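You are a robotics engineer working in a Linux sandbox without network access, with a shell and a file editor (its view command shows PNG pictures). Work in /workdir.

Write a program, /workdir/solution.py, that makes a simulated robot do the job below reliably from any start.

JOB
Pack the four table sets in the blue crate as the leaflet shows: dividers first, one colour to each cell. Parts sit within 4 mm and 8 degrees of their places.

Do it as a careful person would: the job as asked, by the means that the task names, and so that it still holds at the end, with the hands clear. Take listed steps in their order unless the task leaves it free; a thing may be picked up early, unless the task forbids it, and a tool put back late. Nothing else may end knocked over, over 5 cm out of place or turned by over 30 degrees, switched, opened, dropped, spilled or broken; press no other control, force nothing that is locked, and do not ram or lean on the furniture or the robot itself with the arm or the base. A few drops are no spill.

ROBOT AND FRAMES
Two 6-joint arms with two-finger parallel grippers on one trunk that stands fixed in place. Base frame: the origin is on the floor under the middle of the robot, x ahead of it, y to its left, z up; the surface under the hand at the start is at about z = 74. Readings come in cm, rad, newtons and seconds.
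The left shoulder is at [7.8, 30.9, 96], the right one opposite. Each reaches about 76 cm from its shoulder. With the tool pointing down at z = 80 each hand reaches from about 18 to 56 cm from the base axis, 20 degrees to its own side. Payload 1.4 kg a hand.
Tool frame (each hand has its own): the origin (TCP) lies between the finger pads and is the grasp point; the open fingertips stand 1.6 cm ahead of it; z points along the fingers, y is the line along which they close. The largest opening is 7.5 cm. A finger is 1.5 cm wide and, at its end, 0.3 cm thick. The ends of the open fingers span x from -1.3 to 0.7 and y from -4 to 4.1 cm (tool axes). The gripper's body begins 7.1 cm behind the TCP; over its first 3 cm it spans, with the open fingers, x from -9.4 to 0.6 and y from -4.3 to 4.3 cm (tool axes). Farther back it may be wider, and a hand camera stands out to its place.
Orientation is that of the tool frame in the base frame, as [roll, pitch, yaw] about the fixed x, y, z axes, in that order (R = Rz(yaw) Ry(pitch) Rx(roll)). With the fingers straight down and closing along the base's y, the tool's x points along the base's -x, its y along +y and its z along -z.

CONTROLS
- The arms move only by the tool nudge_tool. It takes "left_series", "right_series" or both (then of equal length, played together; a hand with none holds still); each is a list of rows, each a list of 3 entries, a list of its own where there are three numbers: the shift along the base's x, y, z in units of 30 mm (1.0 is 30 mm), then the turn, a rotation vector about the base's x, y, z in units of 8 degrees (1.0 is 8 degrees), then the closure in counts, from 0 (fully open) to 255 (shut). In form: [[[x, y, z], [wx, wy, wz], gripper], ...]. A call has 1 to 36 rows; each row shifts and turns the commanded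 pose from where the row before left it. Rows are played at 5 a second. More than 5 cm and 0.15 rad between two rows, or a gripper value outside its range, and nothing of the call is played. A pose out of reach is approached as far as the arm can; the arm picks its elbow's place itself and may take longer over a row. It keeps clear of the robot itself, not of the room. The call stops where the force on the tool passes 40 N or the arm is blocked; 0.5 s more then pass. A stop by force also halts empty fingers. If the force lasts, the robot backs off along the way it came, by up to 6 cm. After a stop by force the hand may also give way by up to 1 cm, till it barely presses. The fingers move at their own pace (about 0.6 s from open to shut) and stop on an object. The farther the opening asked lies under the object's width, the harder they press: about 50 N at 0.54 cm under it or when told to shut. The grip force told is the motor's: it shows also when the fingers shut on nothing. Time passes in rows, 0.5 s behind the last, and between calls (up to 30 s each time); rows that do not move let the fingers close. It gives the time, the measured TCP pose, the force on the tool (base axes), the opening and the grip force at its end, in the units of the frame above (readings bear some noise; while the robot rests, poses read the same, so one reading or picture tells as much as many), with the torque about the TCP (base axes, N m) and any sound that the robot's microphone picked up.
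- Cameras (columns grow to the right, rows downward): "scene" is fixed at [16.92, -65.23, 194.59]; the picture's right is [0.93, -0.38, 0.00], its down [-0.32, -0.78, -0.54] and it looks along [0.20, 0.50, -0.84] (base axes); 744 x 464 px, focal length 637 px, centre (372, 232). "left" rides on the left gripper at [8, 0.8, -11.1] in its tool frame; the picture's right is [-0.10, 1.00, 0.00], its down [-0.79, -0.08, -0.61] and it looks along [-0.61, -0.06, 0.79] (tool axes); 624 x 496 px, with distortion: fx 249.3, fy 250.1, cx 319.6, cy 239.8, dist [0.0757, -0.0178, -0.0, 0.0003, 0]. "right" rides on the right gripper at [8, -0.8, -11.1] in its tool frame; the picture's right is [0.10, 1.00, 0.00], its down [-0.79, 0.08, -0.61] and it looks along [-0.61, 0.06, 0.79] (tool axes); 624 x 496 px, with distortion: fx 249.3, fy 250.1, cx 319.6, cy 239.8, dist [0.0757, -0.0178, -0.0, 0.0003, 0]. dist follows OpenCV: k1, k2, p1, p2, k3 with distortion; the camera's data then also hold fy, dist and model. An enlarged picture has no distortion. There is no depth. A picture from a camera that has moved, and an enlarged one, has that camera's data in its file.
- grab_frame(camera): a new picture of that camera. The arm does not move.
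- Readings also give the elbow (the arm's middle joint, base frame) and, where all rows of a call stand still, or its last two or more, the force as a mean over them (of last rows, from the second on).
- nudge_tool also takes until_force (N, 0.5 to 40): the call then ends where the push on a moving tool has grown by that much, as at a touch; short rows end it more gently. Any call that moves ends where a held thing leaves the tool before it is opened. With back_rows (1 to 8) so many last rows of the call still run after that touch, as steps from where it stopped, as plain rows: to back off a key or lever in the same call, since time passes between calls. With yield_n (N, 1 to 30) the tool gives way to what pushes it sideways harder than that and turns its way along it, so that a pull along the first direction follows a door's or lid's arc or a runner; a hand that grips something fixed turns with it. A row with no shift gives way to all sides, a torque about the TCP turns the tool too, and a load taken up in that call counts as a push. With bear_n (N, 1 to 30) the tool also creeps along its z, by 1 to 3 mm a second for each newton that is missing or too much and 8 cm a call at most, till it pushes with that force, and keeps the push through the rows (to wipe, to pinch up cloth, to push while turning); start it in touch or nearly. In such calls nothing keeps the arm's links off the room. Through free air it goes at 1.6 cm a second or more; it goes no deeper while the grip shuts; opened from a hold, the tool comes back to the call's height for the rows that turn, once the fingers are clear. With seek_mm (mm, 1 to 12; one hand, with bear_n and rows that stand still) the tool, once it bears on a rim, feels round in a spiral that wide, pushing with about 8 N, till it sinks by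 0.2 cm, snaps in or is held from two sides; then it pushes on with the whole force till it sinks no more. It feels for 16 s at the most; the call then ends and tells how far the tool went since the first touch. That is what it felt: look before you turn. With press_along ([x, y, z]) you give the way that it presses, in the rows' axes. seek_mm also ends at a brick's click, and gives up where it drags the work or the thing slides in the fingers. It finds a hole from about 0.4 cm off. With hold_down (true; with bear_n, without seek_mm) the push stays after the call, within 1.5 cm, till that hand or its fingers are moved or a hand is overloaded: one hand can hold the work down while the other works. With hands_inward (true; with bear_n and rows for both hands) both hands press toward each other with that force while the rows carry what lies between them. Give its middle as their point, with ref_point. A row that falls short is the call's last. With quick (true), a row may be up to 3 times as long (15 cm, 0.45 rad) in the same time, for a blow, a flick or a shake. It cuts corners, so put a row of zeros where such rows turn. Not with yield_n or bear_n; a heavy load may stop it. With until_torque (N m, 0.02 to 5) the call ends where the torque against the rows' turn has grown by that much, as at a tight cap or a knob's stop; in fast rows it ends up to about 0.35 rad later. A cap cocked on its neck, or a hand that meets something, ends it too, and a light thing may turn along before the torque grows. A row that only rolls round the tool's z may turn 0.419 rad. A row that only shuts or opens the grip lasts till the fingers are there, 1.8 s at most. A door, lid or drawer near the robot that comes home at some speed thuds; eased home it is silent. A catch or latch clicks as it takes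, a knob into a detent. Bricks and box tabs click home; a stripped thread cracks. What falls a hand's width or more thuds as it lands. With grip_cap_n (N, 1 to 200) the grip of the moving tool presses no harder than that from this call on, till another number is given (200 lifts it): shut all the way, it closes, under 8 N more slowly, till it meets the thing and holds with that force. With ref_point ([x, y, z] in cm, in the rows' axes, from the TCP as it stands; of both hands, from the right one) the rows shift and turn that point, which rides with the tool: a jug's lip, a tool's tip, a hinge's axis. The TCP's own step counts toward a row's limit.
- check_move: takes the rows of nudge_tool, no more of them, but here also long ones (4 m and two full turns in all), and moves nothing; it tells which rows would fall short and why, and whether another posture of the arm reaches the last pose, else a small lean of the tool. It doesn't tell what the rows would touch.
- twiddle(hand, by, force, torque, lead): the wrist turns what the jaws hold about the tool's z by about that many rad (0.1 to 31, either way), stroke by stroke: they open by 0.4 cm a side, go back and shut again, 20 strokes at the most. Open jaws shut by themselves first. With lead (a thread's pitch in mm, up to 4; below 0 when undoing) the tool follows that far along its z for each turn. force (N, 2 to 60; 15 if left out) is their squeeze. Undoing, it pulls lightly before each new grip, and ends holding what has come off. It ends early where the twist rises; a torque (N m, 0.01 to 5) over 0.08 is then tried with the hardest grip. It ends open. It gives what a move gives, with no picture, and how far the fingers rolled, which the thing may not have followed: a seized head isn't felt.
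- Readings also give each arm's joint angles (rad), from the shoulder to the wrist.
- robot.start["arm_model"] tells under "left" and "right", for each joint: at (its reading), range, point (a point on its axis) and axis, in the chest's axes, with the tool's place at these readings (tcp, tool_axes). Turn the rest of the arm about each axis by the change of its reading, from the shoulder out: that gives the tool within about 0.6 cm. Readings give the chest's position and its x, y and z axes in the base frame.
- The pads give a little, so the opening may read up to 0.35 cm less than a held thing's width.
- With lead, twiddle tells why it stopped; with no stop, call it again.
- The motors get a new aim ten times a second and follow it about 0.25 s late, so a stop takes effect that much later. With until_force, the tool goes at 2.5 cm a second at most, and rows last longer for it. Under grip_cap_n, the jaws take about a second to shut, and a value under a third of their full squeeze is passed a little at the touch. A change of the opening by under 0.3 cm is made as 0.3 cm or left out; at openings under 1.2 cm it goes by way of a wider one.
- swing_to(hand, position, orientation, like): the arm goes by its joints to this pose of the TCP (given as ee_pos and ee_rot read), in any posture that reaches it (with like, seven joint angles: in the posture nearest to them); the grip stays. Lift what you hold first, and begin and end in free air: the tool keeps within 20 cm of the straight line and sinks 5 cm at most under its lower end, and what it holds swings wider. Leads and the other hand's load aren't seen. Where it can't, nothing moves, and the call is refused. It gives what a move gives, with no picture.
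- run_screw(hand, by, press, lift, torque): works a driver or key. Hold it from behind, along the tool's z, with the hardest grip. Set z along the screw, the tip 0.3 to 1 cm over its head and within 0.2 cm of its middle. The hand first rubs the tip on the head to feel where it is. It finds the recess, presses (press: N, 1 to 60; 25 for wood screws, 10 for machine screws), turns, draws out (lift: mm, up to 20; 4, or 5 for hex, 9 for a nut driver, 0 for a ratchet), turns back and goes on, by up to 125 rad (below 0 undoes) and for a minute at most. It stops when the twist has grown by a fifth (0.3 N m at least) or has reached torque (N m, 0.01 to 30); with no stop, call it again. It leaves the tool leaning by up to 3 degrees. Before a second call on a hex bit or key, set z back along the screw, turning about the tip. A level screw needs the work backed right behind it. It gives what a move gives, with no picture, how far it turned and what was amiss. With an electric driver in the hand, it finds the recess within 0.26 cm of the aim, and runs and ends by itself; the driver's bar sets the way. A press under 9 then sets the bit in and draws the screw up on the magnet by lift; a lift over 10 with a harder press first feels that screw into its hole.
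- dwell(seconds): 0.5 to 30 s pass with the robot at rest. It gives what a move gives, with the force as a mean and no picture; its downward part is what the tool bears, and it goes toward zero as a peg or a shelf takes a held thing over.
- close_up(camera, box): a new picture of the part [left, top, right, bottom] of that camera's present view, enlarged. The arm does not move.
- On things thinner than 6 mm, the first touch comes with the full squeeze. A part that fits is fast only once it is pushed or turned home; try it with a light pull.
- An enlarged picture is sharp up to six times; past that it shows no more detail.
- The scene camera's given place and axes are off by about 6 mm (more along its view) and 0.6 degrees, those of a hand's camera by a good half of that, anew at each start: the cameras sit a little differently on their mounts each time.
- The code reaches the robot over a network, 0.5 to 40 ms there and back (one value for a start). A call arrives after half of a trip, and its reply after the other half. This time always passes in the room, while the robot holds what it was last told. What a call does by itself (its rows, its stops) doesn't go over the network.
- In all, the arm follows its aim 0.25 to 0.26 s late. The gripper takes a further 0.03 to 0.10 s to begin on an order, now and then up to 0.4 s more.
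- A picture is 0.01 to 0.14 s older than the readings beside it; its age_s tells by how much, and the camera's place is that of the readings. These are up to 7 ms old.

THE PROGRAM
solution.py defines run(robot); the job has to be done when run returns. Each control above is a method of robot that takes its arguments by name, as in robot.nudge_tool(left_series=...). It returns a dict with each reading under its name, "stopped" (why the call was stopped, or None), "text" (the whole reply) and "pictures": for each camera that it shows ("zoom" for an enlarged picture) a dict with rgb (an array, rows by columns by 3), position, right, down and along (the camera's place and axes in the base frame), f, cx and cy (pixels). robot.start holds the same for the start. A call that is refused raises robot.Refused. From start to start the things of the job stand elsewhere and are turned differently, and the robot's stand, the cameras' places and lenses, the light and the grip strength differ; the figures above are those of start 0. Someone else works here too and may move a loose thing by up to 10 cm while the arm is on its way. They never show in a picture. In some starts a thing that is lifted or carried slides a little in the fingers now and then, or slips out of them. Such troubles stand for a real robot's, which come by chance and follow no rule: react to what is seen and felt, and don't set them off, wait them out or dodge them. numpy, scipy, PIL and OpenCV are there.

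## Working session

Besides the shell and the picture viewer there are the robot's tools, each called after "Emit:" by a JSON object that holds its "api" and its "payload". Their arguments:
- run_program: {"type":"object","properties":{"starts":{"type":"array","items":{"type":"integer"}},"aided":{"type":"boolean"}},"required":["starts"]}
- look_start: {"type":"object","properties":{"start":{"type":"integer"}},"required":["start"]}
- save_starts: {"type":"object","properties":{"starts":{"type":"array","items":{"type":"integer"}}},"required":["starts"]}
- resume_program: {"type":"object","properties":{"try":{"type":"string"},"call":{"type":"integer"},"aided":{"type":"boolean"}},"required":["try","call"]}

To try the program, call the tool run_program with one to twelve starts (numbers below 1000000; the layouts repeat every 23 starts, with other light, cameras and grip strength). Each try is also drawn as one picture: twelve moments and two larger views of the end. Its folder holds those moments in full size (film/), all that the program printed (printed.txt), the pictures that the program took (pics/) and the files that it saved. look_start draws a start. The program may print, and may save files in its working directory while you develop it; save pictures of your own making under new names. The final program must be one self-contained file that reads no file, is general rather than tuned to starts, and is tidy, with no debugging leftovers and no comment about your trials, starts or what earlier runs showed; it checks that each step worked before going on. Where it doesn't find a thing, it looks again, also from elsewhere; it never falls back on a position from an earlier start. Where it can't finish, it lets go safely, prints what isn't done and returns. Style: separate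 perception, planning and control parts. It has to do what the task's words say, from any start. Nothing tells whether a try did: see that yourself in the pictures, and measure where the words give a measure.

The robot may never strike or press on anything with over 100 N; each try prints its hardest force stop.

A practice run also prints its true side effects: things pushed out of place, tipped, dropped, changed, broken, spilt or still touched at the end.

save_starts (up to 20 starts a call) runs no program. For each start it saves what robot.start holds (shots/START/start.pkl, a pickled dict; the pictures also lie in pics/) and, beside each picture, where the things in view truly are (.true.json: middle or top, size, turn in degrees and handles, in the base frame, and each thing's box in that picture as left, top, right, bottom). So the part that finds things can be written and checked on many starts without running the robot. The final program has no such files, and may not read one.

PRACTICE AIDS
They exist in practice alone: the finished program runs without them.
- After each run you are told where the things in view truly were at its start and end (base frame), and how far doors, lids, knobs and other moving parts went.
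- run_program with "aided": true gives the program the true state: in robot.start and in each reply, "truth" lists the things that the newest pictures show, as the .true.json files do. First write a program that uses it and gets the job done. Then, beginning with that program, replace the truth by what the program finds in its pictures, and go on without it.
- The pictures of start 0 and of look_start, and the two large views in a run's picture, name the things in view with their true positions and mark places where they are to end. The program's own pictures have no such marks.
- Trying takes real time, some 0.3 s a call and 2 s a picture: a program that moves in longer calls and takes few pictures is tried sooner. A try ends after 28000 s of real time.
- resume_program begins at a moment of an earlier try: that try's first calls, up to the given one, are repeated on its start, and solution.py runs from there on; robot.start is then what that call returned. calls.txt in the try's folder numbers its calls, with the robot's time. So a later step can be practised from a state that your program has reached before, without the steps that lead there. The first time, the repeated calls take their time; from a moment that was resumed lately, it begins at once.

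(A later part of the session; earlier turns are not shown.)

```bash
cd /workdir; cat src/b_shapes.py; cat src/d_world.py | head -c 12000
```

```text
# ------------------------------------------------------------------------------------------------------
# Shapes. The origin of a thing is the middle of its foot, with z up.
# ------------------------------------------------------------------------------------------------------

# What an edge looks like: the end of the thing's colour, a thin rim, or a step into shade.
BORDER, BEAD, SHADE = range(3)
BEAD_RADIUS = 0.15

# Points on visible edges, each with the outward normal of the plane through the edge and the eye.
Outline = namedtuple('Outline', 'points normals looks')


def joined(outlines):
    return Outline(*(np.concatenate(column) for column in zip(*outlines)))


def box(x, y, z):
    return np.array(list(itertools.product(x, y, z)), float)


def circle(count):
    angles = np.arange(count) * 2 * math.pi / count
    return np.stack([np.cos(angles), np.sin(angles), np.zeros(count)], axis=1)


def behind(points, triangles, slack):
    """Which points lie more than slack behind a triangle, as seen from the origin."""
    first, second, third = triangles.transpose(1, 0, 2)
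    duals = np.stack([np.cross(second, third), np.cross(third, first), np.cross(first, second)])
    volumes = (duals[0] * first).sum(axis=1)
    weights = (duals / np.where(abs(volumes) < 1e-9, np.inf, volumes)[:, None]) @ points.T
    distances = np.linalg.norm(points, axis=1)
    return ((weights > 0).all(axis=0) & (weights.sum(axis=0) * (distances - slack) > distances)).any(axis=0)


class Solid:
    """A convex body."""

    def __init__(self, points):
        hull = ConvexHull(points)
        self.corners = points[hull.vertices]
        self.low, self.high = points.min(axis=0), points.max(axis=0)
        self.planes = np.unique(hull.equations.round(5), axis=0)
        self.triangles = points[hull.simplices]
        normals = hull.equations[:, :3]
        self.creases = [(points[np.delete(hull.simplices[face], k)], normals[[face, other]])
                        for (face, k), other in np.ndenumerate(hull.neighbors)
                        if face < other and normals[face] @ normals[other] < 0.9999]

    def crease_points(self, spacing):
        """Points along the edges, with the edge's direction and the normals of its two faces."""
        for (start, end), faces in self.creases:
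            count = math.ceil(np.linalg.norm(end - start) / spacing)
            for i in range(count):
                yield start + (end - start) * (i + 0.5) / count, unit(end - start), faces

    def distance(self, points, limit):
        """The distance to the nearest point, up to a limit; negative if a point is inside."""
        near = points[((points > self.low - limit) & (points < self.high + limit)).all(axis=1)]
        return (near @ self.planes[:, :3].T + self.planes[:, 3]).max(axis=1).min(initial=limit)


class Shape:
    """A union of convex bodies. Faces that are seen more obliquely than by the angle gloss only mirror the room."""

    def __init__(self, pieces, bulky=False, gloss=0.0):
        self.solids, self.gloss = [Solid(piece) for piece in pieces], gloss
        self.corners = np.concatenate([solid.corners for solid in self.solids])
        self.triangles = np.concatenate([solid.triangles for solid in self.solids])
        creases = [entry for solid in self.solids for entry in solid.crease_points(0.45)]
        self.edge_points, self.edge_directions, self.edge_faces = (np.array(column) for column in zip(*creases))
        points = np.concatenate([self.corners, self.surface_points(400) if bulky else self.edge_points])
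        self.cloud = points[np.unique((points / 0.3).round(), axis=0, return_index=True)[1]]
        self.middle = (self.corners.min(axis=0) + self.corners.max(axis=0)) / 2
        self.radius = np.linalg.norm(self.corners - self.middle, axis=1).max()

    def outline(self, eye):
        rays = self.edge_points - eye
        facing = np.einsum('nfi,ni->nf', self.edge_faces, unit(rays))
        rim = (facing.min(axis=1) < -self.gloss) & (facing.max(axis=1) > -self.gloss)
        rim &= abs((unit(rays) * self.edge_directions).sum(axis=1)) < 0.97
        normals = unit(np.cross(self.edge_directions[rim], rays[rim]))
        normals *= np.sign((normals * self.edge_faces[rim].sum(axis=1)).sum(axis=1))[:, None]
        free = ~behind(rays[rim] + 0.05 * normals, self.triangles - eye, -1e3) | (facing[rim].max(axis=1) < 0)
        return Outline(self.edge_points[rim][free], normals[free], np.full(free.sum(), BORDER))

    def surface_points(self, count):
        """Points spread evenly over the surface."""
        random = np.random.default_rng(0)
        sides = self.triangles[:, 1:] - self.triangles[:, :1]
        areas = np.cumsum(np.linalg.norm(np.cross(sides[:, 0], sides[:, 1]), axis=1))
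        chosen = self.triangles[np.searchsorted(areas, (np.arange(count) + 0.5) / count * areas[-1])]
        return np.einsum('nk,nki->ni', random.dirichlet([2, 2, 2], count), chosen)


class Vessel(Shape):
    """A dish, bowl or cup: a turned wall, given as (radius, height) pairs, under a beaded rim."""

    def __init__(self, wall, rim):
        self.wall = np.array(wall, float)
        self.rim_radius, self.rim_z = rim
        profile = wall[:-1] + [(self.rim_radius + BEAD_RADIUS, self.rim_z + BEAD_RADIUS / 2)]
        super().__init__([np.concatenate([radius * circle(28) + z * Z for radius, z in profile])])

    def rim_points(self, count):
        return self.rim_radius * circle(count) + self.rim_z * Z

    def outline(self, eye):
        return joined([self.rim_outline(eye, False), self.wall_outline(eye)])

    def rim_outline(self, eye, painted):
        """The bead; unless it is painted, its outer side stands for it where no wall shows beyond."""
        radial, points = circle(72), self.rim_points(72)
        normals = unit(np.cross(points - eye, np.cross(Z, radial))) * np.sign(eye[2] - self.rim_z)
        widening, rise = unit(self.wall[-1] - self.wall[-2])
        border = (unit(eye - points) * (rise * radial - widening * Z)).sum(axis=1) < (-2 if painted else 0.03)
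        return Outline(points + BEAD_RADIUS * normals * border[:, None], normals, np.where(border, BORDER, BEAD))

    def wall_outline(self, eye):
        """The two flanks of the upper wall."""
        widening, rise = unit(self.wall[-1] - self.wall[-2])
        radii, heights = np.linspace(self.wall[-2], self.wall[-1], 10)[1:-1].T
        cosine = (radii[0] + widening / rise * (eye[2] - heights[0])) / math.hypot(eye[0], eye[1])
        points, normals = [], []
        for sign in (-1, 1) if abs(cosine) < 0.8 else ():
            radial = turn('z', math.atan2(eye[1], eye[0]) + sign * math.acos(cosine))[:3, 0]
            points += [radius * radial + z * Z for radius, z in zip(radii, heights)]
            normals += [rise * radial - widening * Z] * len(radii)
        return Outline(np.reshape(points, (-1, 3)), np.reshape(normals, (-1, 3)), np.full(len(points), BORDER))


class Crate(Shape):
    """The crate, with a slot in the middle of each wall and a pocket in each corner."""
    HALF, HEIGHT, FLOOR, CELL, POCKET, POCKET_TOP = 13.1, 4.6, 0.4, 6.475, 11.05, 3.4

    def __init__(self):
        wall = box((self.HALF - 0.3, self.HALF), (-self.HALF, self.HALF), (0, self.HEIGHT))
        slot = box((12.0, 12.8), (-0.5, 0.5), (0, self.HEIGHT))
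        pocket = apply(shift(self.POCKET, self.POCKET) @ turn('z', 45 * DEG),
                       box((-0.6, 0.6), (-0.95, 0.95), (0, self.POCKET_TOP)))
        floor = box((-self.HALF, self.HALF), (-self.HALF, self.HALF), (0, self.FLOOR))
        super().__init__([floor] + [apply(turn('z', quarter * 90 * DEG), piece)
                                    for quarter in range(4) for piece in (wall, slot, pocket)])

    def outline(self, eye):
        """The outer side of the walls' rounded tops."""
        rounding, sides = 0.12, []
        for outward in circle(4):
            along = np.cross(Z, outward)
            points = ((self.HALF - rounding) * outward + (self.HEIGHT - rounding) * Z
                      + np.linspace(-12.5, 12.5, 44)[:, None] * along)
            normals = unit(np.cross(points - eye, along))
            if eye @ outward > self.HALF + 0.06 * eye[2]:
                sides.append(Outline(points + rounding * (0.87 * outward + 0.5 * Z), normals, np.full(44, SHADE)))
            else:
                sides.append(Outline(points + rounding * normals, normals, np.full(44, BORDER)))
        return joined(sides)


def divider_shape(bridge):
    """A strip along x; bridge is the range of heights that its notch leaves standing."""
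    sides = (-0.15, 0.15)
    return Shape([box((-12.7, -0.21), sides, (0, 4.2)), box((0.21, 12.7), sides, (0, 4.2)),
                  box((-0.21, 0.21), sides, bridge)], gloss=0.12)


def spoon_shape():
    """A spoon that stands on its handle, with its hollow toward -x."""
    ring = np.roll(circle(20), 1, axis=1)
    head = np.concatenate([ring * (0, width, length) + (depth, 0, 10.2)
                           for depth, width, length in ((-0.2, 1.9, 2.4), (0.0, 1.9, 2.4), (0.9, 1.1, 1.3))])
    neck = np.concatenate([box((-0.2, 0.2), (-0.55, 0.55), (7.0,)), box((-0.2, 0.2), (-0.78, 0.78), (8.0,))])
    return Shape([box((-0.2, 0.2), (-0.55, 0.55), (0, 7.0)), neck, head])


CRATE = Crate()
DIVIDERS = {'yellow': divider_shape((0, 2.1)), 'red': divider_shape((2.1, 4.2))}
SHAPES = {'crate': CRATE, 'spoon': spoon_shape(),
          'dish': Vessel([(3.0, 0), (4.47, 1.2), (5.12, 2.2)], (5.05, 2.25)),
          'bowl': Vessel([(2.1, 0), (3.4, 1.2), (4.05, 2.4), (4.42, 4.5)], (4.35, 4.55)),
          'cup': Vessel([(1.55, 0), (2.3, 0.9), (2.6, 1.8), (2.8, 5.4)], (2.75, 5.45))}

# A finger's sections from its tip back: z, the x of its slanted side, and the y of its inner and outer face.
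FINGER_SECTIONS = ((1.51, -0.58, 0.03, 0.26), (0.0, -1.91, 0.03, 0.54), (-1.2, -2.97, 0.1, 0.77),
                   (-2.65, -4.3, 0.19, 1.38), (-4.35, -6.8, 0.27, 2.09), (-5.1, -9.4, 0.3, 2.4),
                   (-6.1, -9.4, 0.3, 2.45))
FINGER_FRONT, FULL_GAP = 0.49, 7.5


def finger_shape(sign, sections, margin=0.0):
    """The finger on one side of the tool's y, with the jaws shut."""
    slices = [box((back - margin, FINGER_FRONT + margin), (sign * (inner - margin), sign * (outer + margin)),
                  (z + margin,)) for z, back, inner, outer in sections]
    return Shape([np.concatenate(pair) for pair in zip(slices, slices[1:])])


FINGERS = {sign: finger_shape(sign, FINGER_SECTIONS) for sign in (-1, 1)}
FINGER_COVERS = {sign: finger_shape(sign, FINGER_SECTIONS, 0.15) for sign in (-1, 1)}
PALM = Shape([box((-9.6, 0.8), (-4.5, 4.5), (-8.8, -6.1)), box((-7.4, -1.4), (-3, 3), (-19.5, -8.8))], bulky=True)
HAND_CAMERA = {hand: Shape([box((7.2, 10.6), (0.9 * side - 1.4, 0.9 * side + 1.4), (-13.9, -10.5)),
                            box((-1.4, 7.2), (-0.5 * side, 1.3 * side), (-14.5, -11.7))])
               for hand, side in SIDE.items()}
ARM_LINKS = [Shape([np.concatenate(parts)], bulky=True) for parts in (
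    [box((-4.5, 4.5), (-5, 5), (-4, UPPER_ARM + 4.5))],
    [box((-4, 5), (-4.5, 4.5), (-4, 9.5)), box((28,), (-3.5, 3.5), (2.5, 9.5))],
    [box((-3,), (-3.5, 3.5), (-3, 5)), box((4, 11), (-3.5, 3.5), (-3.5, 10))])]
SHELF = (-8.0, 18.0), (-44.5, 44.5), (81.0, 88.0)
TRUNK = Shape([box(*SHELF), np.concatenate([3.3 * circle(8) + (-4, 0, z) for z in (88, 145)]),
               box((-8, 3), (-10, 10), (143, 153))])


# ------------------------------------------------------------------------------------------------------
# Tracking: one Kalman filter over the things, the cameras' mounts and the arms' errors
# ------------------------------------------------------------------------------------------------------

class Frame:
    """Something whose pose in its parent's axes is estimated. Without a parent it stands in the room."""

    def __init__(self, local=np.eye(4), parent=None):
        self.local, self.parent = local, parent

    @property
    def pose(self):
        return self.local if self.parent is None else self.parent.pose @ self.local

    def own_sensitivity(self):
        return np.eye(6)

    def correct(self, change):
        self.local = self.local @ from_twist(change)


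class Thing(Frame):
    def __init__(self, kind, colour, shape=None):
        super().__init__()
        self.kind, self.colour = kind, colour
        self.shape = shape or SHAPES.get(kind) or DIVIDERS[colour]
        self.round = isinstance(self.shape, Vessel)
        self.painted = self.round and colour == 'white'
        self.grasp = None

    @property
    def holder(self):
        return self.parent if isinstance(self.parent, Hand) else None

    @property
    def middle(self):
        return apply(self.pose, self.shape.middle)

    def __str__(self):
        return f'{self.colour} {self.kind}'

    def outline(self, eye):
        return self.shape.rim_outline(eye, True) if self.painted else self.shape.outline(eye)


class OpenJaws(Shape):
    """The open fingers, by which a hand's camera sees how it sits on its mount."""

    def __init__(self):
        super().__init__([solid.corners + sign * FULL_GAP / 2 * Y
                          for sign, finger in FINGERS.items() for solid in finger.solids])

    def outline(self, eye):
        outline = super().outline(eye)
        return Outline(*(column[(outline.points[:, ::2] > -4.2).all(axis=1)] for column in outline))


class Hand:
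    """The true tool. Each joint is off its reading by an offset, its gearing, sag, play and a slow drift."""
    DEVIATIONS = np.array([[0.03] * 6, [0.005] * 6, [0, 0.002, 0.004, 0.012, 0.012, 0], [0.002] * 6, [0.002] * 6])

    def __init__(self, name):
        self.name, self.parent = name, Frame()
        self.errors = np.zeros(self.DEVIATIONS.shape)
        self.errors[3] = -0.0013
        self.reading, self.play, self.gap, self.grip_force = None, np.zeros(6), FULL_GAP, 0.0
        self.local = None

    @property
    def pose(self):
        return self.parent.local @ self.local

    @property
    def empty(self):
        """Whether the fingers are shut on nothing."""
        return self.gap < 0.08

    def causes(self, q):
        return np.array([np.ones(6), q - (0, 0.5, 1.5, 1, 1.57, 0), gravity_torques(self.name, q) - (0, 9, 5, 0, 0, 0),
                         self.play, np.ones(6)])

    def excess(self, q):
        """How far the true joints lie beyond their readings."""
        return (self.errors * self.causes(q)).sum(axis=0)

    def correct(self, change=0.0):
        self.errors = self.errors + np.resize(change, self.errors.shape)
        self.local = tool_at(self.name, self.reading + self.excess(self.reading))

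    def own_sensitivity(self):
        return np.tile(tool_jacobian(self.name, self.reading), len(self.errors)) * self.causes(self.reading).ravel()

    def rates(self, point):
        """How a point that rides with the tool moves through the room for a turn of each joint."""
        return self.pose[:3, :3] @ adjoint(shift(*-point))[:3] @ tool_jacobian(self.name, self.reading)

    def reading_for(self, pose):
        """The joint readings at which the tool truly has a pose."""
        q = joints_for(self.name, inverse(self.parent.local) @ pose)
        return q - self.excess(q - self.errors[0])

    def head(self, tool, gap, fingers=FINGERS):
        """The two fingers, the palm and the camera for a pose of the tool, as (pose, shape) pairs."""
        return ([(tool @ shift(y=sign * gap / 2), shape) for sign, shape in fingers.items()]
                + [(tool, PALM), (tool, HAND_CAMERA[self.name])])

    def bodies(self, q, gap, fingers=FINGERS):
        """The arm's head and its three links at the readings q."""
        *links, tool = (self.parent.local @ frame for frame in link_frames(self.name, q + self.excess(q)))
        return self.head(tool, gap, fingers) + list(zip(links, ARM_LINKS))


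class Tracker:
    MODEL_ERROR = spread_of(0.025, 0.002)

    def __init__(self):
        self.blocks, self.covariance = {}, np.zeros((0, 0))

    def restart(self, frame, spread):
        """Forgets what was known of a frame's errors."""
        if frame not in self.blocks:
            self.blocks[frame] = slice(len(self.covariance), len(self.covariance) + len(spread))
            self.covariance = np.pad(self.covariance, (0, len(spread)))
        self.covariance[self.blocks[frame]] = self.covariance[:, self.blocks[frame]] = 0
        self.loosen(frame, spread)

    def loosen(self, frame, spread):
        self.covariance[self.blocks[frame], self.blocks[frame]] += spread

    def leave_behind(self, frame):
        """A frame that stays where another one is now, and takes over all that is known of that place."""
        place = Frame(frame.local, frame.parent)
        self.blocks[place] = self.blocks.pop(frame)
        return place

    def save(self):
        return self.covariance.copy(), [(frame, dict(vars(frame))) for frame in self.blocks]

    def restore(self, saved):
        self.covariance = saved[0].copy()
        for frame, state in saved[1]:
            vars(frame).update(state)

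    def drift(self, hand, travel):
        """Lets a hand's drift wander as its joints travel."""
        kept = math.exp(-travel / 0.6)
        rows = np.arange(self.blocks[hand].stop - 6, self.blocks[hand].stop)
        self.covariance[rows] *= kept
        self.covariance[:, rows] *= kept
        self.covariance[rows, rows] += (1 - kept ** 2) * Hand.DEVIATIONS[-1] ** 2

    def sensitivity(self, frame):
        if frame.parent is None:
            matrix = np.zeros((6, len(self.covariance)))
        else:
            matrix = adjoint(inverse(frame.local)) @ self.sensitivity(frame.parent)
        matrix[:, self.blocks[frame]] += frame.own_sensitivity()
        return matrix

    def relation(self, origin, frame):
        """A frame's pose in another's axes, its spread, and its sensitivity to the filter's state."""
        pose = inverse(origin.pose) @ frame.pose
        matrix = self.sensitivity(frame) - adjoint(inverse(pose)) @ self.sensitivity(origin)
        return pose, matrix @ self.covariance @ matrix.T + self.MODEL_ERROR, matrix

    def absorb(self, camera, thing, sighting):
        """Corrects all frames by a sighting; after a large correction, once more from there."""
        for _ in range(2):
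            pose, spread, matrix = self.relation(camera, thing)
            damping = np.linalg.inv(np.eye(6) + sighting.information @ spread)
            lever = self.covariance @ matrix.T
            change = lever @ damping @ (sighting.information @ twist_between(pose, sighting.pose) + sighting.pull)
            for frame, block in self.blocks.items():
                frame.correct(change[block])
            if np.linalg.norm(matrix[:3] @ change) < 1.0:
                break
        self.covariance -= lever @ damping @ sighting.information @ lever.T
        self.covariance = (self.covariance + self.covariance.T) / 2


class World:
    """What is known of the robot and of the things on the table."""
    GOOD, SURPRISE = 0.55, 30

    def __init__(self, start):
        self.tracker, self.things, self.crate = Tracker(), [], None
        self.hands = {name: Hand(name) for name in HANDS}
        for hand in self.hands.values():
            self.tracker.restart(hand.parent, spread_of(0.2, (0.008, 0.008, 0.001), shift(*arm_base(hand.name))))
            self.tracker.restart(hand, np.diag(Hand.DEVIATIONS.ravel() ** 2))
        self.read(start)
        self.cameras = {}
        for name, picture in start['pictures'].items():
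            pose, hand = shift(*picture['position']), self.hands.get(name)
            axes = np.column_stack([picture[axis] for axis in ('right', 'down', 'along')])
            pose[:3, :3] = Rotation.from_matrix(axes).as_matrix()
            self.cameras[name] = Frame(inverse(tool_at(name, hand.reading)) @ pose if hand else pose, hand)
            self.tracker.restart(self.cameras[name], spread_of((0.35, 0.35, 0.6), 0.007) if hand
                                 else spread_of((0.7, 0.7, 1.3), 0.012))
        self.jaws = {name: Thing('jaws', 'dark', OpenJaws()) for name in HANDS}
        for name, jaws in self.jaws.items():
            jaws.parent = self.hands[name]
            self.tracker.restart(jaws, spread_of(0.04, 0.005))

    def read(self, reply, commands=None):
        """Takes in the readings of a reply; the joints' commands tell on which side of their play they lie."""
        for name, hand in self.hands.items():
            pose = shift(*reply[f'{name}_ee_pos'])
            pose[:3, :3] = Rotation.from_euler('xyz', reply[f'{name}_ee_rot']).as_matrix()
            reading = np.delete(np.array(reply[f'{name}_joint angles'], float), 2)
            weights = np.repeat([1 / 0.01, 1 / 0.001], 3)
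            rows = np.vstack([tool_jacobian(name, reading) * weights[:, None], np.eye(6) / 0.001])
            misfit = np.append(twist_between(tool_at(name, reading), pose) * weights, np.zeros(6))
            reading += np.linalg.lstsq(rows, misfit, rcond=None)[0]
            if commands:
                self.tracker.drift(hand, np.linalg.norm(reading - hand.reading))
                hand.play = np.clip((commands[hand] - reading) / (0.002, 0.01, 0.01, 0.008, 0.008, 0.008), -1, 1)
            hand.reading = reading
            hand.gap, hand.grip_force = reply[f'{name}_finger_gap'], reply[f'{name}_finger_force']
            hand.correct()

    def put(self, thing, pose, spread, parent=None):
        """Believes a thing to be at a pose in the room from now on, and to move with a parent."""
        thing.parent, thing.local = parent, pose if parent is None else inverse(parent.pose) @ pose
        self.tracker.restart(thing, spread)
        if thing not in self.things:
            self.things.append(thing)

    def of_kind(self, kind, colour=None):
        return [thing for thing in self.things if thing.kind == kind and colour in (None, thing.colour)]

    def missing(self, wanted):
        """What is not known of the wanted numbers for each kind and colour."""
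        return wanted - Counter((thing.kind, thing.colour) for thing in self.things)

    def load_of(self, hand):
        return next((thing for thing in self.things if thing.parent is hand), None)

    def other(self, hand):
        return next(other for other in self.hands.values() if other is not hand)

    def view(self, camera, picture):
        """A picture that was taken just now."""
        bodies = [body for hand in self.hands.values() for body in hand.bodies(hand.reading, hand.gap, FINGER_COVERS)
                  if body[1] is not HAND_CAMERA.get(camera)]
        pose = self.cameras[camera].pose
        return View(camera, picture, pose, triangles_from(pose, bodies + [(np.eye(4), TRUNK)]))

    def blockers(self, view, thing, pose):
        """The triangles that may hide a thing at a pose, both in a camera's axes."""
        middle, bodies = apply(pose, thing.shape.middle), []
        for other in self.things:
            centre = apply(inverse(view.pose) @ other.pose, other.shape.middle)
            nearest = middle * np.clip(centre @ middle / (middle @ middle), 0, 1)
            if other is not thing and np.linalg.norm(centre - nearest) < other.shape.radius + thing.shape.radius:
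                bodies.append((other.pose, other.shape))
        return np.concatenate([view.robot, triangles_from(view.pose, bodies)])

    def see_jaws(s
```

```bash
cd /workdir; cat src/d_world.py | tail -c +12001
```

```text
elf, view):
        """Corrects a hand camera's mount by the open fingers in its picture."""
        jaws = self.jaws[view.camera]
        expected, spread, _ = self.tracker.relation(self.cameras[view.camera], jaws)
        sighting = fit_outline(view, jaws, expected, spread, np.zeros((0, 3, 3)))
        if sighting and sighting.quality > self.GOOD:
            self.tracker.absorb(self.cameras[view.camera], jaws, sighting)
            view.pose = self.cameras[view.camera].pose

    def fit(self, view, thing, expected, spread):
        """Fits a thing near a pose in the camera's axes. None if too little of it shows."""
        if not view.contains(apply(expected, thing.shape.cloud[::10])).any():
            return None
        blockers = self.blockers(view, thing, expected)
        sighting = fit_outline(view, thing, expected, spread, blockers)
        if sighting and sighting.quality < 0.8 and np.trace(spread[:3, :3]) > 0.6:
            search = ColourSearch(view, thing, expected[2, 3], view.mask_of(view.robot))
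            second = fit_outline(view, thing, expected, spread, blockers, search.near(expected, spread))
            if second and second.quality * second.count > sighting.quality * sighting.count:
                return second
        return sighting

    def take_in(self, view, thing):
        """Corrects all estimates by a thing in a picture, if it shows there about where it is expected."""
        view.pose = self.cameras[view.camera].pose
        sighting = self.fit(view, thing, *self.tracker.relation(self.cameras[view.camera], thing)[:2])
        if sighting and sighting.quality > self.GOOD and sighting.surprise < self.SURPRISE:
            self.tracker.absorb(self.cameras[view.camera], thing, sighting)
            view.pose = self.cameras[view.camera].pose
        return sighting

    def agreement(self, views, thing):
        """How many points of a thing's outline lie on edges, and how many should show, as it is now believed to be."""
        matched = shown = 0
        for view in views:
            view.pose = self.cameras[view.camera].pose
            sighting = self.fit(view, thing, inverse(view.pose) @ thing.pose, 3 * Tracker.MODEL_ERROR)
            if sighting:
                matched += sighting.count * sighting.quality * ramp(sighting.surprise, 40, 10)
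                shown += sighting.count
        return matched, shown

    def observe(self, views, thing):
        """Updates by a thing in pictures of one moment. It may have moved a little, if that fits better.

        True if it was found, False if not, None if no picture shows its place."""
        slack = (held_spread(thing, thing.local) if thing.holder
                 else resting_spread(thing.pose, 0.5, SPIN_DOUBT[thing.kind], *((0.4, 0.08) if thing.parent else (0.05, 0.005))))
        creep = slack / 100 if thing.holder else resting_spread(thing.pose, 0.05, SPIN_DOUBT[thing.kind] / 10, 0, 0)
        before, best = self.tracker.save(), (-math.inf,)
        for share, first in itertools.product((0, 1), range(len(views))):
            self.tracker.restore(before)
            self.tracker.loosen(thing, slack if share else creep)
            for view in views[first:] + views[:first]:
                self.take_in(view, thing)
            matched, shown = self.agreement(views, thing)
            score = matched - 0.4 * shown - share * (0.05 * shown + 5)
            if score > best[0]:
                best = score, self.tracker.save(), matched > self.GOOD * shown if shown else None
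            if matched >= 0.85 * shown:
                break
        self.tracker.restore(best[1])
        return best[2]

    def candidates(self, view, thing, rests, yaws):
        """Poses in the room at which a picture may show a thing resting, apart from the other known things."""
        known = [(other.pose, other.shape) for other in self.things if other not in (thing, self.crate)]
        hidden = view.mask_of(np.concatenate([view.robot, triangles_from(view.pose, known)]))
        search = ColourSearch(view, thing, 1.15 * (view.pose[2, 3] - TRAY_Z - 4), hidden)
        for rest in rests:
            spread = resting_spread(rest, 0.5, SPIN_DOUBT[thing.kind], 0.1, 0.02)
            for pose in search.resting(view.pose, rest, yaws):
                sighting = fit_outline(view, thing, pose, spread, self.blockers(view, thing, pose))
                if sighting and sighting.quality > self.GOOD:
                    yield come_to_rest(view.pose @ sighting.pose, rest, view.pose[:3, 3])

    def support(self, views, thing, pose):
        """How well several pictures agree that a thing rests near a pose, and the pose that they agree on."""
        spread = resting_spread(pose, 0.35, SPIN_DOUBT[thing.kind], 0.25, 0.025)
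        information = np.linalg.inv(resting_spread(pose, 1.0, SPIN_DOUBT[thing.kind]))
        pull, votes = np.zeros(6), []
        for view in views:
            sighting = self.fit(view, thing, inverse(view.pose) @ pose, spread)
            if sighting is None:
                continue
            shown = sighting.count / len(thing.outline(inverse(sighting.pose)[:3, 3]).points)
            votes.append(shown * max(-0.3, sighting.quality - 0.015 * sighting.surprise - 0.5))
            if votes[-1] > 0:
                weight = np.linalg.solve(np.eye(6) + sighting.information @ spread, sighting.information)
                information += weight
                pull += weight @ twist_between(pose, view.pose @ sighting.pose)
        return sum(votes) - 0.7 * max(votes + [0]), pose @ from_twist(np.linalg.solve(information, pull))

    def discover(self, views, wanted):
        """Adds things that several pictures show standing; wanted gives the number for each kind and colour."""
        found = []
        for (kind, colour), number in wanted.items():
            if len(self.of_kind(kind, colour)) < number:
                sample = Thing(kind, colour)
                poses = [pose for view in views
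                         for pose in self.candidates(view, sample, [shift(z=TRAY_Z)], STANDING_YAWS[kind])]
                found += [(*self.support(views, sample, pose), Thing(kind, colour))
                          for pose in apart(np.array(poses), 0.7, 20)]
        for score, pose, thing in sorted(found, key=lambda entry: -entry[0]):
            if (score > 0.2 and len(self.of_kind(thing.kind, thing.colour)) < wanted[thing.kind, thing.colour]
                    and not any(overlap(thing, pose, other) for other in self.things)):
                self.put(thing, pose, resting_spread(pose, 0.4, SPIN_DOUBT[thing.kind], 0.05,
                                                     0.003 if thing.round else 0.03))

    def discover_crate(self, view):
        """Finds the crate in a picture, turned as little as can be from how it was believed to stand."""
        crate = self.crate or Thing('crate', 'blue')
        search = ColourSearch(view, crate, view.pose[2, 3] - TABLE_Z, view.mask_of(view.robot))
        for pose in search.resting(view.pose, shift(z=TABLE_Z), STANDING_YAWS['crate']):
            sighting = self.fit(view, crate, pose, spread_of(2.0, 0.06))
            if sighting and sighting.quality * sighting.count > 90:
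                pose = come_to_rest(view.pose @ sighting.pose, shift(z=TABLE_Z), view.pose[:3, 3])
                pose = max((pose @ turn('z', quarter * 90 * DEG) for quarter in range(4)),
                           key=lambda turned: turned[:3, 0] @ crate.pose[:3, 0])
                self.crate = crate
                self.put(crate, pose, resting_spread(pose, 3.0, 0.05, 0.05))
                return self.observe([view], crate)
        return False


STANDING_YAWS = {'crate': (-45 * DEG, 45 * DEG), 'divider': (65 * DEG, 115 * DEG), 'spoon': (-10 * DEG, 10 * DEG),
                 'dish': (0, 0), 'bowl': (0, 0), 'cup': (0, 0)}
SPIN_DOUBT = {'crate': 0.03, 'divider': 0.03, 'spoon': 0.1, 'dish': 0.002, 'bowl': 0.002, 'cup': 0.002}
# How a part that is let go settles off its aim: sideways, about the vertical, in height and in tilt.
SETTLING = {'divider': (0.04, 0.003, 0.02, 0.002), 'spoon': (0.06, 0.08, 0.02, 0.03), 'dish': (0.2, 0, 0.02, 0.002),
            'bowl': (0.2, 0, 0.03, 0.005), 'cup': (0.2, 0, 0.04, 0.015)}


def held_spread(thing, local):
    """How a thing may sit otherwise between the fingers. A flat one can only slide and turn along their pads."""
    side, twist = (0.015, 0.002) if thing.kind == 'divider' else (0.15, 0.08)
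    return spread_of((0.4, side, 0.4), (twist, 0.08, twist / 2), inverse(local) @ shift(z=0.7))


def triangles_from(camera, bodies):
    """The triangles of (pose, shape) pairs in a camera's axes."""
    return np.concatenate([np.zeros((0, 3, 3))]
                          + [apply(inverse(camera) @ pose, shape.triangles) for pose, shape in bodies])


def come_to_rest(pose, rest, eye):
    """A seen pose, given the tilt of a resting pose and slid along its line of sight to that one's height."""
    ray, spin = pose[:3, 3] - eye, pose @ inverse(rest)
    x, y, _ = eye + ray * (rest[2, 3] - eye[2]) / ray[2]
    return shift(x, y) @ turn('z', math.atan2(spin[1, 0], spin[0, 0])) @ rest


def overlap(thing, pose, other):
    """Whether a thing at a pose would stand where another one is."""
    def covers(shape, frame, point):
        return (abs(apply(inverse(frame), point)[:2]) < shape.corners[:, :2].max(axis=0) + 1.0).all()
    return covers(other.shape, other.pose, pose[:3, 3]) or covers(thing.shape, pose, other.pose[:3, 3])
```

```bash
cd /workdir; cat src/c_perception.py; cat src/a_base.py
```

```text
# ======================================================================================================
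# PERCEPTION
# ======================================================================================================

RANDOM = np.random.default_rng(1)
PROFILE_STEP = 0.5


def colour_share(rgb, colour):
    """How surely pixels have a colour, from 0 to 1."""
    red, green, blue = np.moveaxis(rgb + 10, -1, 0)
    if colour == 'green':
        return np.minimum(ramp(red / green, 0.93, 0.84), ramp(blue / green, 1.15, 1.04))
    if colour == 'blue':
        return np.minimum.reduce([ramp(red / blue, 0.72, 0.6), ramp(red / green, 0.9, 0.82),
                                  ramp(green / blue, 0.9, 0.8)])
    if colour == 'yellow':
        return np.minimum.reduce([ramp(blue / green, 0.7, 0.55), ramp(green / red, 0.58, 0.68),
                                  ramp(green / red, 1.1, 1.0)])
    if colour == 'red':
        return np.minimum(ramp(green / red, 0.6, 0.48), ramp(blue / red, 0.7, 0.55))
    grey = np.minimum.reduce([ramp(red / green, 1.24, 1.14), ramp(red / green, 0.8, 0.88),
                              ramp(blue / green, 0.7, 0.8)])
    if colour == 'white':
        return np.minimum.reduce([grey, ramp(blue / green, 1.45, 1.3), ramp(green, 35, 55)])
    return ramp(green, 130, 100)


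def brightness(rgb):
    return rgb.mean(axis=-1) + 25


def ochre(rgb):
    return (rgb[..., 1] - rgb[..., 2]) / brightness(rgb)


class View:
    """A picture without distortion, with its camera's name and pose, and the arms' triangles in its axes."""

    def __init__(self, camera, picture, pose, robot):
        self.camera, self.pose, self.robot = camera, pose, robot
        self.rgb = np.asarray(picture['rgb'], np.float32)
        self.focal = picture['f']
        self.centre = np.array([picture['cx'], picture['cy']], float)
        self.size = np.array(self.rgb.shape[1::-1])

    def project(self, points):
        return points[..., :2] / np.maximum(points[..., 2:], 0.5) * self.focal + self.centre

    def rays(self, pixels):
        return np.column_stack([(pixels - self.centre) / self.focal, np.ones(len(pixels))])

    def contains(self, points, margin=4):
        pixels = self.project(points)
        return (points[..., 2] > 2) & ((pixels > margin) & (pixels < self.size - 1 - margin)).all(axis=-1)

    @staticmethod
    def sample(image, pixels):
        pixels = np.clip(pixels, -1e4, 1e4).astype(np.float32)
        return cv2.remap(image, pixels, None, cv2.INTER_LINEAR, borderMode=cv2.BORDER_REPLICATE)

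    def mask_of(self, triangles):
        """The pixels that triangles cover."""
        mask = np.zeros(self.rgb.shape[:2], np.uint8)
        for triangle in self.project(triangles[(triangles[..., 2] > 0.5).all(axis=1)]):
            cv2.fillConvexPoly(mask, triangle.round().astype(np.int32), 1)
        return cv2.dilate(mask, np.ones((3, 3), np.uint8)) > 0

    def likeness(self, thing, distance):
        """For each pixel, how well it could show the thing's telling colour. The crate's covers what is in it."""
        smooth = cv2.GaussianBlur(self.rgb, (0, 0), 0.7)

        def disc(width):
            return cv2.getStructuringElement(cv2.MORPH_ELLIPSE, (int(width * self.focal / distance) + 2 | 1,) * 2)

        if thing.kind == 'crate':
            return cv2.morphologyEx(colour_share(smooth, thing.colour), cv2.MORPH_CLOSE, np.ones_like(disc(9)))
        if thing.colour != 'white':
            return colour_share(smooth, thing.colour)
        if thing.painted:
            ridges = ramp(cv2.morphologyEx(ochre(smooth), cv2.MORPH_TOPHAT, disc(0.9)), 0.04, 0.1)
            return cv2.dilate(ridges * ramp(smooth[..., 0] - smooth[..., 1], 0, 8), disc(0.3))
        light = np.log(brightness(smooth))
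        return colour_share(smooth, 'white') * ramp(cv2.morphologyEx(light, cv2.MORPH_TOPHAT, disc(6)), 0.05, 0.25)


# ------------------------------------------------------------------------------------------------------
# Fitting an outline to the edges in a picture
# ------------------------------------------------------------------------------------------------------

def edge_profiles(view, colour, pixels, across, looks, scale, offsets):
    """Looks along each point's normal. Gives, per offset, how well an edge there fits, and its exact offset."""
    places = pixels[:, None] + offsets[:, None] * across[:, None]
    along = (across[:, ::-1] * (-1.2, 1.2))[:, None]
    rgb = sum(view.sample(view.rgb, places + k * along) for k in (-1, 0, 1)) / 3
    slope = gaussian_filter1d(rgb, 1.4, axis=1, order=1) / PROFILE_STEP / brightness(rgb)[..., None]
    contrast = np.linalg.norm(slope, axis=2)
    share = colour_share(gaussian_filter1d(rgb, 1.0, axis=1), colour)

    def beside(values, distance):
        steps = np.rint(np.reshape(distance, (-1, 1)) / PROFILE_STEP).astype(int)
        return np.take_along_axis(values, np.clip(np.arange(len(offsets)) + steps, 0, len(offsets) - 1), axis=1)

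    inside, outside, radius = beside(share, -2), beside(share, 2.5), BEAD_RADIUS * scale
    strength = contrast.copy()
    match = inside * (1 - (0.45 if colour in ('green', 'white', 'dark') else 1.0) * outside)
    if colour in DIVIDERS:
        # Over the crate, a divider's glossy side takes on so much blue that only the crate's own blue tells its end.
        blue = colour_share(gaussian_filter1d(rgb, 1.0, axis=1), 'blue')
        match = np.maximum(match, 0.8 * beside(blue, 2.5) * (1 - beside(blue, -2.5)))
    shade, bead = looks == SHADE, looks == BEAD
    strength[shade] = np.maximum(-slope.sum(axis=2) / 1.7, 0)[shade]
    match[shade] = np.maximum(inside, outside)[shade]
    if bead.any() and colour == 'white':
        tint = gaussian_filter1d(ochre(rgb), 1.0, axis=1)
        core = sum(beside(tint, k * radius) for k in np.linspace(-1, 1, 7)) / 7
        flanks = beside(tint, -radius - 2), beside(tint, radius + 2)
        strength[bead] = np.maximum(core - sum(flanks) / 2, 0)[bead]
        match[bead] = ramp(core - np.maximum(*flanks), 0.01, 0.06)[bead]
    elif bead.any():
        strength[bead] = np.sqrt(beside(contrast, -radius) * beside(contrast, radius))[bead]
        match[bead] = 0.8 * beside(share, -radius - 2)[bead]

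    before, after = beside(strength, -PROFILE_STEP), beside(strength, PROFILE_STEP)
    peaks = (strength > before) & (strength > after)
    exact = offsets + PROFILE_STEP * peaks * (after - before) / np.maximum(4 * strength - 2 * (before + after), 1e-9)
    return peaks * match * strength / (strength + 0.04), exact


def vote(evidence, offsets, jacobian, spread, tolerance):
    """The twist, among random ones, that puts the most outline points near fitting edges."""
    root, best = np.linalg.cholesky(spread), np.zeros((1, 6))
    for width in (1.2, 0.5, 0.25):
        reach = max(1.0, tolerance * width) / PROFILE_STEP
        near = gaussian_filter1d(maximum_filter1d(evidence, int(2 * reach) | 1, axis=1), reach / 2, axis=1)
        trials = np.concatenate([best, np.resize(best, (500, 6)) + width * RANDOM.standard_normal((500, 6))])
        places = np.rint((trials @ root.T @ jacobian.T - offsets[0]) / PROFILE_STEP).astype(int)
        scores = near[np.arange(len(near)), np.clip(places, 0, len(offsets) - 1)].mean(axis=1)
        best = trials[np.argsort(0.004 * (trials ** 2).sum(axis=1) - scores)[:10]]
    return root @ best[0]


# A fitted pose in the camera's axes. The edges alone ask for the twist that solves information @ twist = pull.
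# Of count visible points the share quality lies on edges; surprise is the squared deviation from the expected pose.
Sighting = namedtuple('Sighting', 'pose information pull quality count surprise')


def visible_outline(view, thing, pose, blockers):
    outline = thing.outline(inverse(pose)[:3, 3])
    points = apply(pose, outline.points)
    shown = view.contains(points)
    shown[shown] = ~behind(points[shown], blockers, 0.25)
    return Outline(*(column[shown] for column in outline))


def fit_outline(view, thing, expected, spread, blockers, start=None):
    """Fits a thing's pose near the expected one, whose twist has the covariance spread. None if too little shows."""
    prior = np.zeros((7, 7))
    prior[:6, :6], prior[6, 6] = np.linalg.inv(spread), 1.0
    pose, doubt = (expected, spread) if start is None else (start, spread / 9)
    for step in range(5):
        points, normals, looks = visible_outline(view, thing, pose, blockers)
        if len(points) < 14:
            return None
        seen, across = apply(pose, points), normals @ pose[:2, :3].T
        scale = view.focal / (seen[:, 2] * np.linalg.norm(across, axis=1))
        jacobian = scale[:, None] * np.column_stack([normals, np.cross(points, normals)])
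        noise = np.hypot(0.5, 0.025 * scale) * np.where((looks == BEAD) & (not thing.painted), 2, 1)
        deviation = np.minimum(np.sqrt(((jacobian @ doubt) * jacobian).sum(axis=1) + 2 * noise ** 2), 16)
        reach = math.ceil(3 * deviation.max() + BEAD_RADIUS * scale.max() + 4)
        offsets = np.arange(-reach, reach + 0.1, PROFILE_STEP)
        evidence, exact = edge_profiles(view, thing.colour, view.project(seen), unit(across), looks, scale, offsets)
        if step < 2 and np.median(deviation / noise) > 2.5:
            pose = pose @ from_twist(vote(evidence, offsets, jacobian, doubt, np.median(deviation) / 2))
            rough = jacobian / np.median(deviation)
            doubt = np.linalg.inv(np.linalg.inv(doubt) + 25 * rough.T @ rough / len(points))
            continue

        weighed = evidence * np.exp(-0.5 * (offsets / (1.5 * deviation[:, None])) ** 2)
        chosen = np.arange(len(points)), weighed.argmax(axis=1)
        found, fitting = exact[chosen], ramp(evidence[chosen], 0.12, 0.35)
        # The seventh unknown lets the whole outline seem a little too wide or too narrow.
        design = np.column_stack([jacobian, np.hypot(0.25, 0.02 * scale)])
        so_far, change = np.append(twist_between(expected, pose), 0), np.zeros(7)
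        for width in (deviation, (deviation + noise) / 2, noise, noise):
            weights = fitting / noise ** 2 / (1 + ((found - design @ change) / (2 * width)) ** 2) ** 2
            normal, pull = design.T * weights @ design, design.T @ (weights * found)
            change = np.linalg.solve(normal + prior, pull - prior @ so_far)
        quality = np.mean(fitting * (abs(found - design @ change) < 2.5 * noise))
        information = normal[:6, :6] - np.outer(normal[:6, 6], normal[:6, 6]) / (normal[6, 6] + 1)
        pull = pull[:6] - normal[:6, 6] * pull[6] / (normal[6, 6] + 1) - information @ change[:6]
        pose, doubt = pose @ from_twist(change[:6]), np.linalg.inv(prior[:6, :6] + information / 30)
        if step and abs(design[:, :6] @ change[:6]).max() < 0.3:
            break
    twist = twist_between(expected, pose)
    return Sighting(pose, information, pull, quality, len(points), twist @ prior[:6, :6] @ twist)


# ------------------------------------------------------------------------------------------------------
# Searching a picture for a thing by its colour
# ------------------------------------------------------------------------------------------------------

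def poses_from_twists(twists):
    poses = np.tile(np.eye(4), (len(twists), 1, 1))
    poses[:, :3, :3], poses[:, :3, 3] = Rotation.from_rotvec(twists[:, 3:]).as_matrix(), twists[:, :3]
    return poses


class ColourSearch:
    """Rates poses in the camera's axes: the thing's colour should fill its outline and end there."""

    def __init__(self, view, thing, distance, hidden):
        self.view, self.shape = view, thing.shape
        self.probes = self.shape.rim_points(28) if thing.painted else self.shape.surface_points(48)
        self.corners = self.shape.corners[ConvexHull(self.shape.corners).vertices]
        likeness = view.likeness(thing, distance)
        self.pixels = np.argwhere((likeness > 0.6) & ~hidden)[:, ::-1]
        self.map = cv2.GaussianBlur(np.where(hidden, 0.4, likeness).astype(np.float32), (0, 0), 1.0)
        self.map[[0, -1]] = self.map[:, [0, -1]] = 0.4

    def scores(self, poses):
        axes, origins = poses[:, :3, :3], poses[:, None, :3, 3]
        rays = unit(axes @ self.shape.middle + origins[:, 0])
        sideways = unit(np.cross(rays[:, None], circle(14)))
        extremes = self.corners[(sideways @ axes @ self.corners.T).argmax(axis=2)]
        outside = extremes @ axes.transpose(0, 2, 1) + origins + 0.7 * sideways
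        inside = self.probes @ axes.transpose(0, 2, 1) + origins
        filled, spilt = (self.view.sample(self.map, self.view.project(points)).mean(axis=1)
                         for points in (inside, outside))
        return filled - 0.6 * spilt

    def climb(self, poses, spread, rounds=6):
        """Improves each pose by ever smaller random twists. Gives the poses and their scores, the best first."""
        root, rows = np.linalg.cholesky(spread), np.arange(len(poses))
        for step in range(rounds):
            twists = 0.7 ** step * RANDOM.standard_normal((60, 6)) @ root.T
            twists[0] = 0
            trials = poses[:, None] @ poses_from_twists(twists)
            scores = self.scores(trials.reshape(-1, 4, 4)).reshape(len(poses), -1)
            poses = trials[rows, scores.argmax(axis=1)]
        order = np.argsort(-scores.max(axis=1))
        return poses[order], scores.max(axis=1)[order]

    def near(self, expected, spread):
        """The best pose within the spread about an expected one."""
        poses = expected @ poses_from_twists(RANDOM.multivariate_normal(np.zeros(6), spread, 1000))
        return self.climb(poses[np.argsort(-self.scores(poses))[:10]], spread / 4)[0][0]

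    def resting(self, camera, rest, yaws):
        """Likely poses of the thing on a level surface; rest is its pose there but for x, y and yaw."""
        if len(self.pixels) < 20:
            return []
        count = 4000
        rays = self.view.rays(RANDOM.choice(self.pixels, count)) @ camera[:3, :3].T
        poses = poses_from_twists(np.outer(RANDOM.uniform(*yaws, count), (0, 0, 0, 0, 0, 1))) @ rest
        probes = np.einsum('nij,nj->ni', poses[:, :3, :3], RANDOM.choice(self.probes, count)) + poses[:, :3, 3]
        depths = (probes[:, 2] - camera[2, 3]) / np.minimum(rays[:, 2], -0.05)
        poses[:, :2, 3] += (camera[:3, 3] + depths[:, None] * rays - probes)[:, :2]
        poses = inverse(camera) @ poses[on_table(poses[:, :3, 3]) & (unit(rays)[:, 2] < -0.4)]
        if not len(poses):
            return []
        poses = apart(poses[np.argsort(-self.scores(poses))], 1.5, 12)
        spread = resting_spread(rest, 0.15 * self.shape.radius, min(0.12, (yaws[1] - yaws[0]) / 8))
        poses, scores = self.climb(poses, spread, 8)
        return apart(poses[scores > 0.5], 3.0, 5)


def on_table(points):
    return (points[..., 0] > 15) & (points[..., 0] < 75) & (abs(points[..., 1]) < 90)


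def apart(poses, distance, count):
    """The first poses that keep a distance from each other."""
    chosen = []
    while len(poses) and len(chosen) < count:
        chosen.append(poses[0])
        poses = poses[np.linalg.norm(poses[:, :3, 3] - poses[0, :3, 3], axis=1) > distance]
    return np.array(chosen)


def spread_of(shifts, turns, about=np.eye(4)):
    """The covariance of a twist, from the deviations along and about the axes of the frame `about`."""
    root = adjoint(about) * np.concatenate([np.broadcast_to(shifts, 3), np.broadcast_to(turns, 3)])
    return root @ root.T + 1e-10 * np.eye(6)


def resting_spread(pose, slide, spin, rise=0.02, tip=0.002):
    """The spread of a thing that rests on a level surface."""
    return spread_of((slide, slide, rise), (tip, tip, spin), inverse(moved(pose, -pose[:3, 3])))


def adjoint(pose):
    """Turns a twist of a frame into the twist of its parent that moves the frame alike."""
    matrix = np.zeros((6, 6))
    matrix[:3, :3] = matrix[3:, 3:] = pose[:3, :3]
    matrix[:3, 3:] = np.cross(pose[:3, 3], pose[:3, :3].T).T
    return matrix
"""Pack four table sets into the blue crate as the leaflet shows.

GEOMETRY    poses, the arms' kinematics, and the shapes of the hand and of the parts
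PERCEPTION  finds things in pictures, and tracks them together with the arms' own errors
PLANNING    chooses the arm, the grasp and free paths
CONTROL     drives the soft joints to true poses
TASK        the leaflet's steps, each one checked

Lengths are in cm and angles in rad. A pose is a 4 x 4 matrix. A twist is a small change of a pose in
its own axes: a shift, then a rotation vector.
"""
import contextlib
import functools
import itertools
import math
from collections import Counter, namedtuple

import cv2
import numpy as np
from scipy.ndimage import gaussian_filter1d, maximum_filter1d
from scipy.optimize import linear_sum_assignment
from scipy.spatial import ConvexHull, KDTree
from scipy.spatial.transform import Rotation

# ======================================================================================================
# GEOMETRY
# ======================================================================================================

DEG = math.pi / 180
X, Y, Z = np.eye(3)
TABLE_Z = 74.0
TRAY_Z = TABLE_Z + 0.4


def shift(x=0.0, y=0.0, z=0.0):
    pose = np.eye(4)
    pose[:3, 3] = x, y, z
    return pose


def turn(axis, angle):
    """A rotation about the axis named 'x', 'y' or 'z'."""
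    i, j = {'x': (1, 2), 'y': (2, 0), 'z': (0, 1)}[axis]
    pose = np.eye(4)
    pose[i, i] = pose[j, j] = math.cos(angle)
    pose[j, i] = math.sin(angle)
    pose[i, j] = -pose[j, i]
    return pose


def inverse(pose):
    result = np.eye(4)
    result[:3, :3] = pose[:3, :3].T
    result[:3, 3] = -pose[:3, 3] @ pose[:3, :3]
    return result


def from_twist(twist):
    pose = shift(*twist[:3])
    pose[:3, :3] = cv2.Rodrigues(np.array(twist[3:], float))[0]
    return pose


def rotation_vector(matrix):
    skew = np.array([matrix[2, 1] - matrix[1, 2], matrix[0, 2] - matrix[2, 0], matrix[1, 0] - matrix[0, 1]]) / 2
    sine, cosine = math.sqrt(skew @ skew), (matrix[0, 0] + matrix[1, 1] + matrix[2, 2] - 1) / 2
    if cosine < -0.99:
        return Rotation.from_matrix(matrix[:3, :3]).as_rotvec()
    return skew * math.atan2(sine, cosine) / sine if sine > 1e-12 else skew


def twist_between(start, end):
    change = inverse(start) @ end
    return np.concatenate([change[:3, 3], rotation_vector(change)])


def apply(pose, points):
    return np.asarray(points) @ pose[:3, :3].T + pose[:3, 3]


def moved(pose, vector):
    """The pose shifted by a vector that is given in the parent's axes."""
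    return shift(*vector) @ pose


def unit(vectors):
    return vectors / (np.linalg.norm(vectors, axis=-1, keepdims=True) + 1e-12)


def ramp(value, zero, one):
    return np.clip((value - zero) / (one - zero), 0, 1)


def tilt_of(pose):
    return math.acos(min(1.0, max(-1.0, pose[2, 2])))


# ------------------------------------------------------------------------------------------------------
# Kinematics: base turn, shoulder, elbow, wrist pitch, wrist yaw, roll
# ------------------------------------------------------------------------------------------------------

HANDS = ('left', 'right')
SIDE = {'left': 1, 'right': -1}
JOINT_LOW = np.array([-2.48, -1.43, 0.36, -1.43, 0.14, -1.95])
JOINT_HIGH = np.array([2.91, 1.95, 2.95, 1.43, 3.0, 1.95])
SHOULDER_OFFSET, UPPER_ARM, FOREARM, WRIST_LINK = 2.0, 26.4, (24.5, 0.0, 6.0), 7.4
WRIST_TO_TOOL = turn('y', math.pi / 2) @ shift(4.4, 0, 16.63)
TOOL_TO_WRIST = inverse(WRIST_TO_TOOL)


def arm_base(hand):
    return np.array([6.0, 30.0 * SIDE[hand], 96.0])


def link_frames(hand, q):
    """The poses of the upper arm, the forearm, the wrist link and the tool."""
    side = SIDE[hand]
    upper = shift(*arm_base(hand)) @ turn('z', -side * q[0]) @ shift(SHOULDER_OFFSET) @ turn('y', q[1])
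    fore = upper @ shift(z=UPPER_ARM) @ turn('y', q[2] - math.pi / 2)
    wrist = fore @ shift(*FOREARM) @ turn('y', q[3])
    flange = wrist @ shift(WRIST_LINK) @ turn('z', side * (q[4] - math.pi / 2)) @ turn('x', -side * q[5])
    return upper, fore, wrist, flange @ WRIST_TO_TOOL


def tool_at(hand, q):
    return link_frames(hand, q)[3]


def joints_for(hand, tool):
    """The joint angles that give a tool pose, whatever their limits. If it is too far away, the arm is straight."""
    side = SIDE[hand]
    flange = tool @ TOOL_TO_WRIST
    centre = flange[:3, 3] - arm_base(hand)
    azimuth = math.atan2(centre[1], centre[0])
    in_plane = turn('z', -azimuth) @ flange
    yaw = math.asin(min(1.0, max(-1.0, in_plane[1, 0])))
    pitch = math.atan2(-in_plane[2, 0], in_plane[0, 0])
    out = math.hypot(centre[0], centre[1]) - SHOULDER_OFFSET - WRIST_LINK * math.cos(pitch)
    up = centre[2] + WRIST_LINK * math.sin(pitch)
    forearm = math.hypot(*FOREARM)
    cosine = (out ** 2 + up ** 2 - UPPER_ARM ** 2 - forearm ** 2) / (2 * UPPER_ARM * forearm)
    bend = math.acos(min(1.0, max(-1.0, cosine)))
    shoulder = math.atan2(out, up) - math.atan2(forearm * math.sin(bend), UPPER_ARM + forearm * cosine)
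    elbow = bend + math.atan2(FOREARM[2], FOREARM[0])
    roll = turn('z', -yaw) @ turn('y', -pitch) @ in_plane
    return np.array([-side * azimuth, shoulder, elbow, pitch - shoulder - elbow + math.pi / 2,
                     math.pi / 2 + side * yaw, -side * math.atan2(roll[2, 1], roll[1, 1])])


def joint_room(q):
    """How far the joints are from their nearest limit; negative beyond it."""
    return min((q - JOINT_LOW).min(), (JOINT_HIGH - q).min())


def gravity_torques(hand, q):
    """The torque (N m) that the arm's own weight puts on each joint."""
    upper, fore, wrist, tool = link_frames(hand, q)
    pivots = [upper[:3, 3], fore[:3, 3], wrist[:3, 3], apply(wrist, WRIST_LINK * X)]
    axes = [upper[:3, 1]] * 3 + [SIDE[hand] * wrist[:3, 2]]
    centres = np.array([(pivots[0] + pivots[1]) / 2, (pivots[1] + pivots[2]) / 2, pivots[3],
                        pivots[3] + 6.4 * tool[:3, 2]])
    weights = 0.0981 * np.array([1.47, 0.98, 0.47, 1.1])
    torques = np.zeros(6)
    for i, (pivot, axis) in enumerate(zip(pivots, axes)):
        lever = weights[i:] @ (centres[i:] - pivot)
        torques[i + 1] = lever[0] * axis[1] - lever[1] * axis[0]
    return torques


def tool_jacobian(hand, q):
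    """The tool's twist for a turn of each joint."""
    tool = tool_at(hand, q)
    return np.column_stack([twist_between(tool, tool_at(hand, q + 1e-5 * step)) / 1e-5 for step in np.eye(6)])
```

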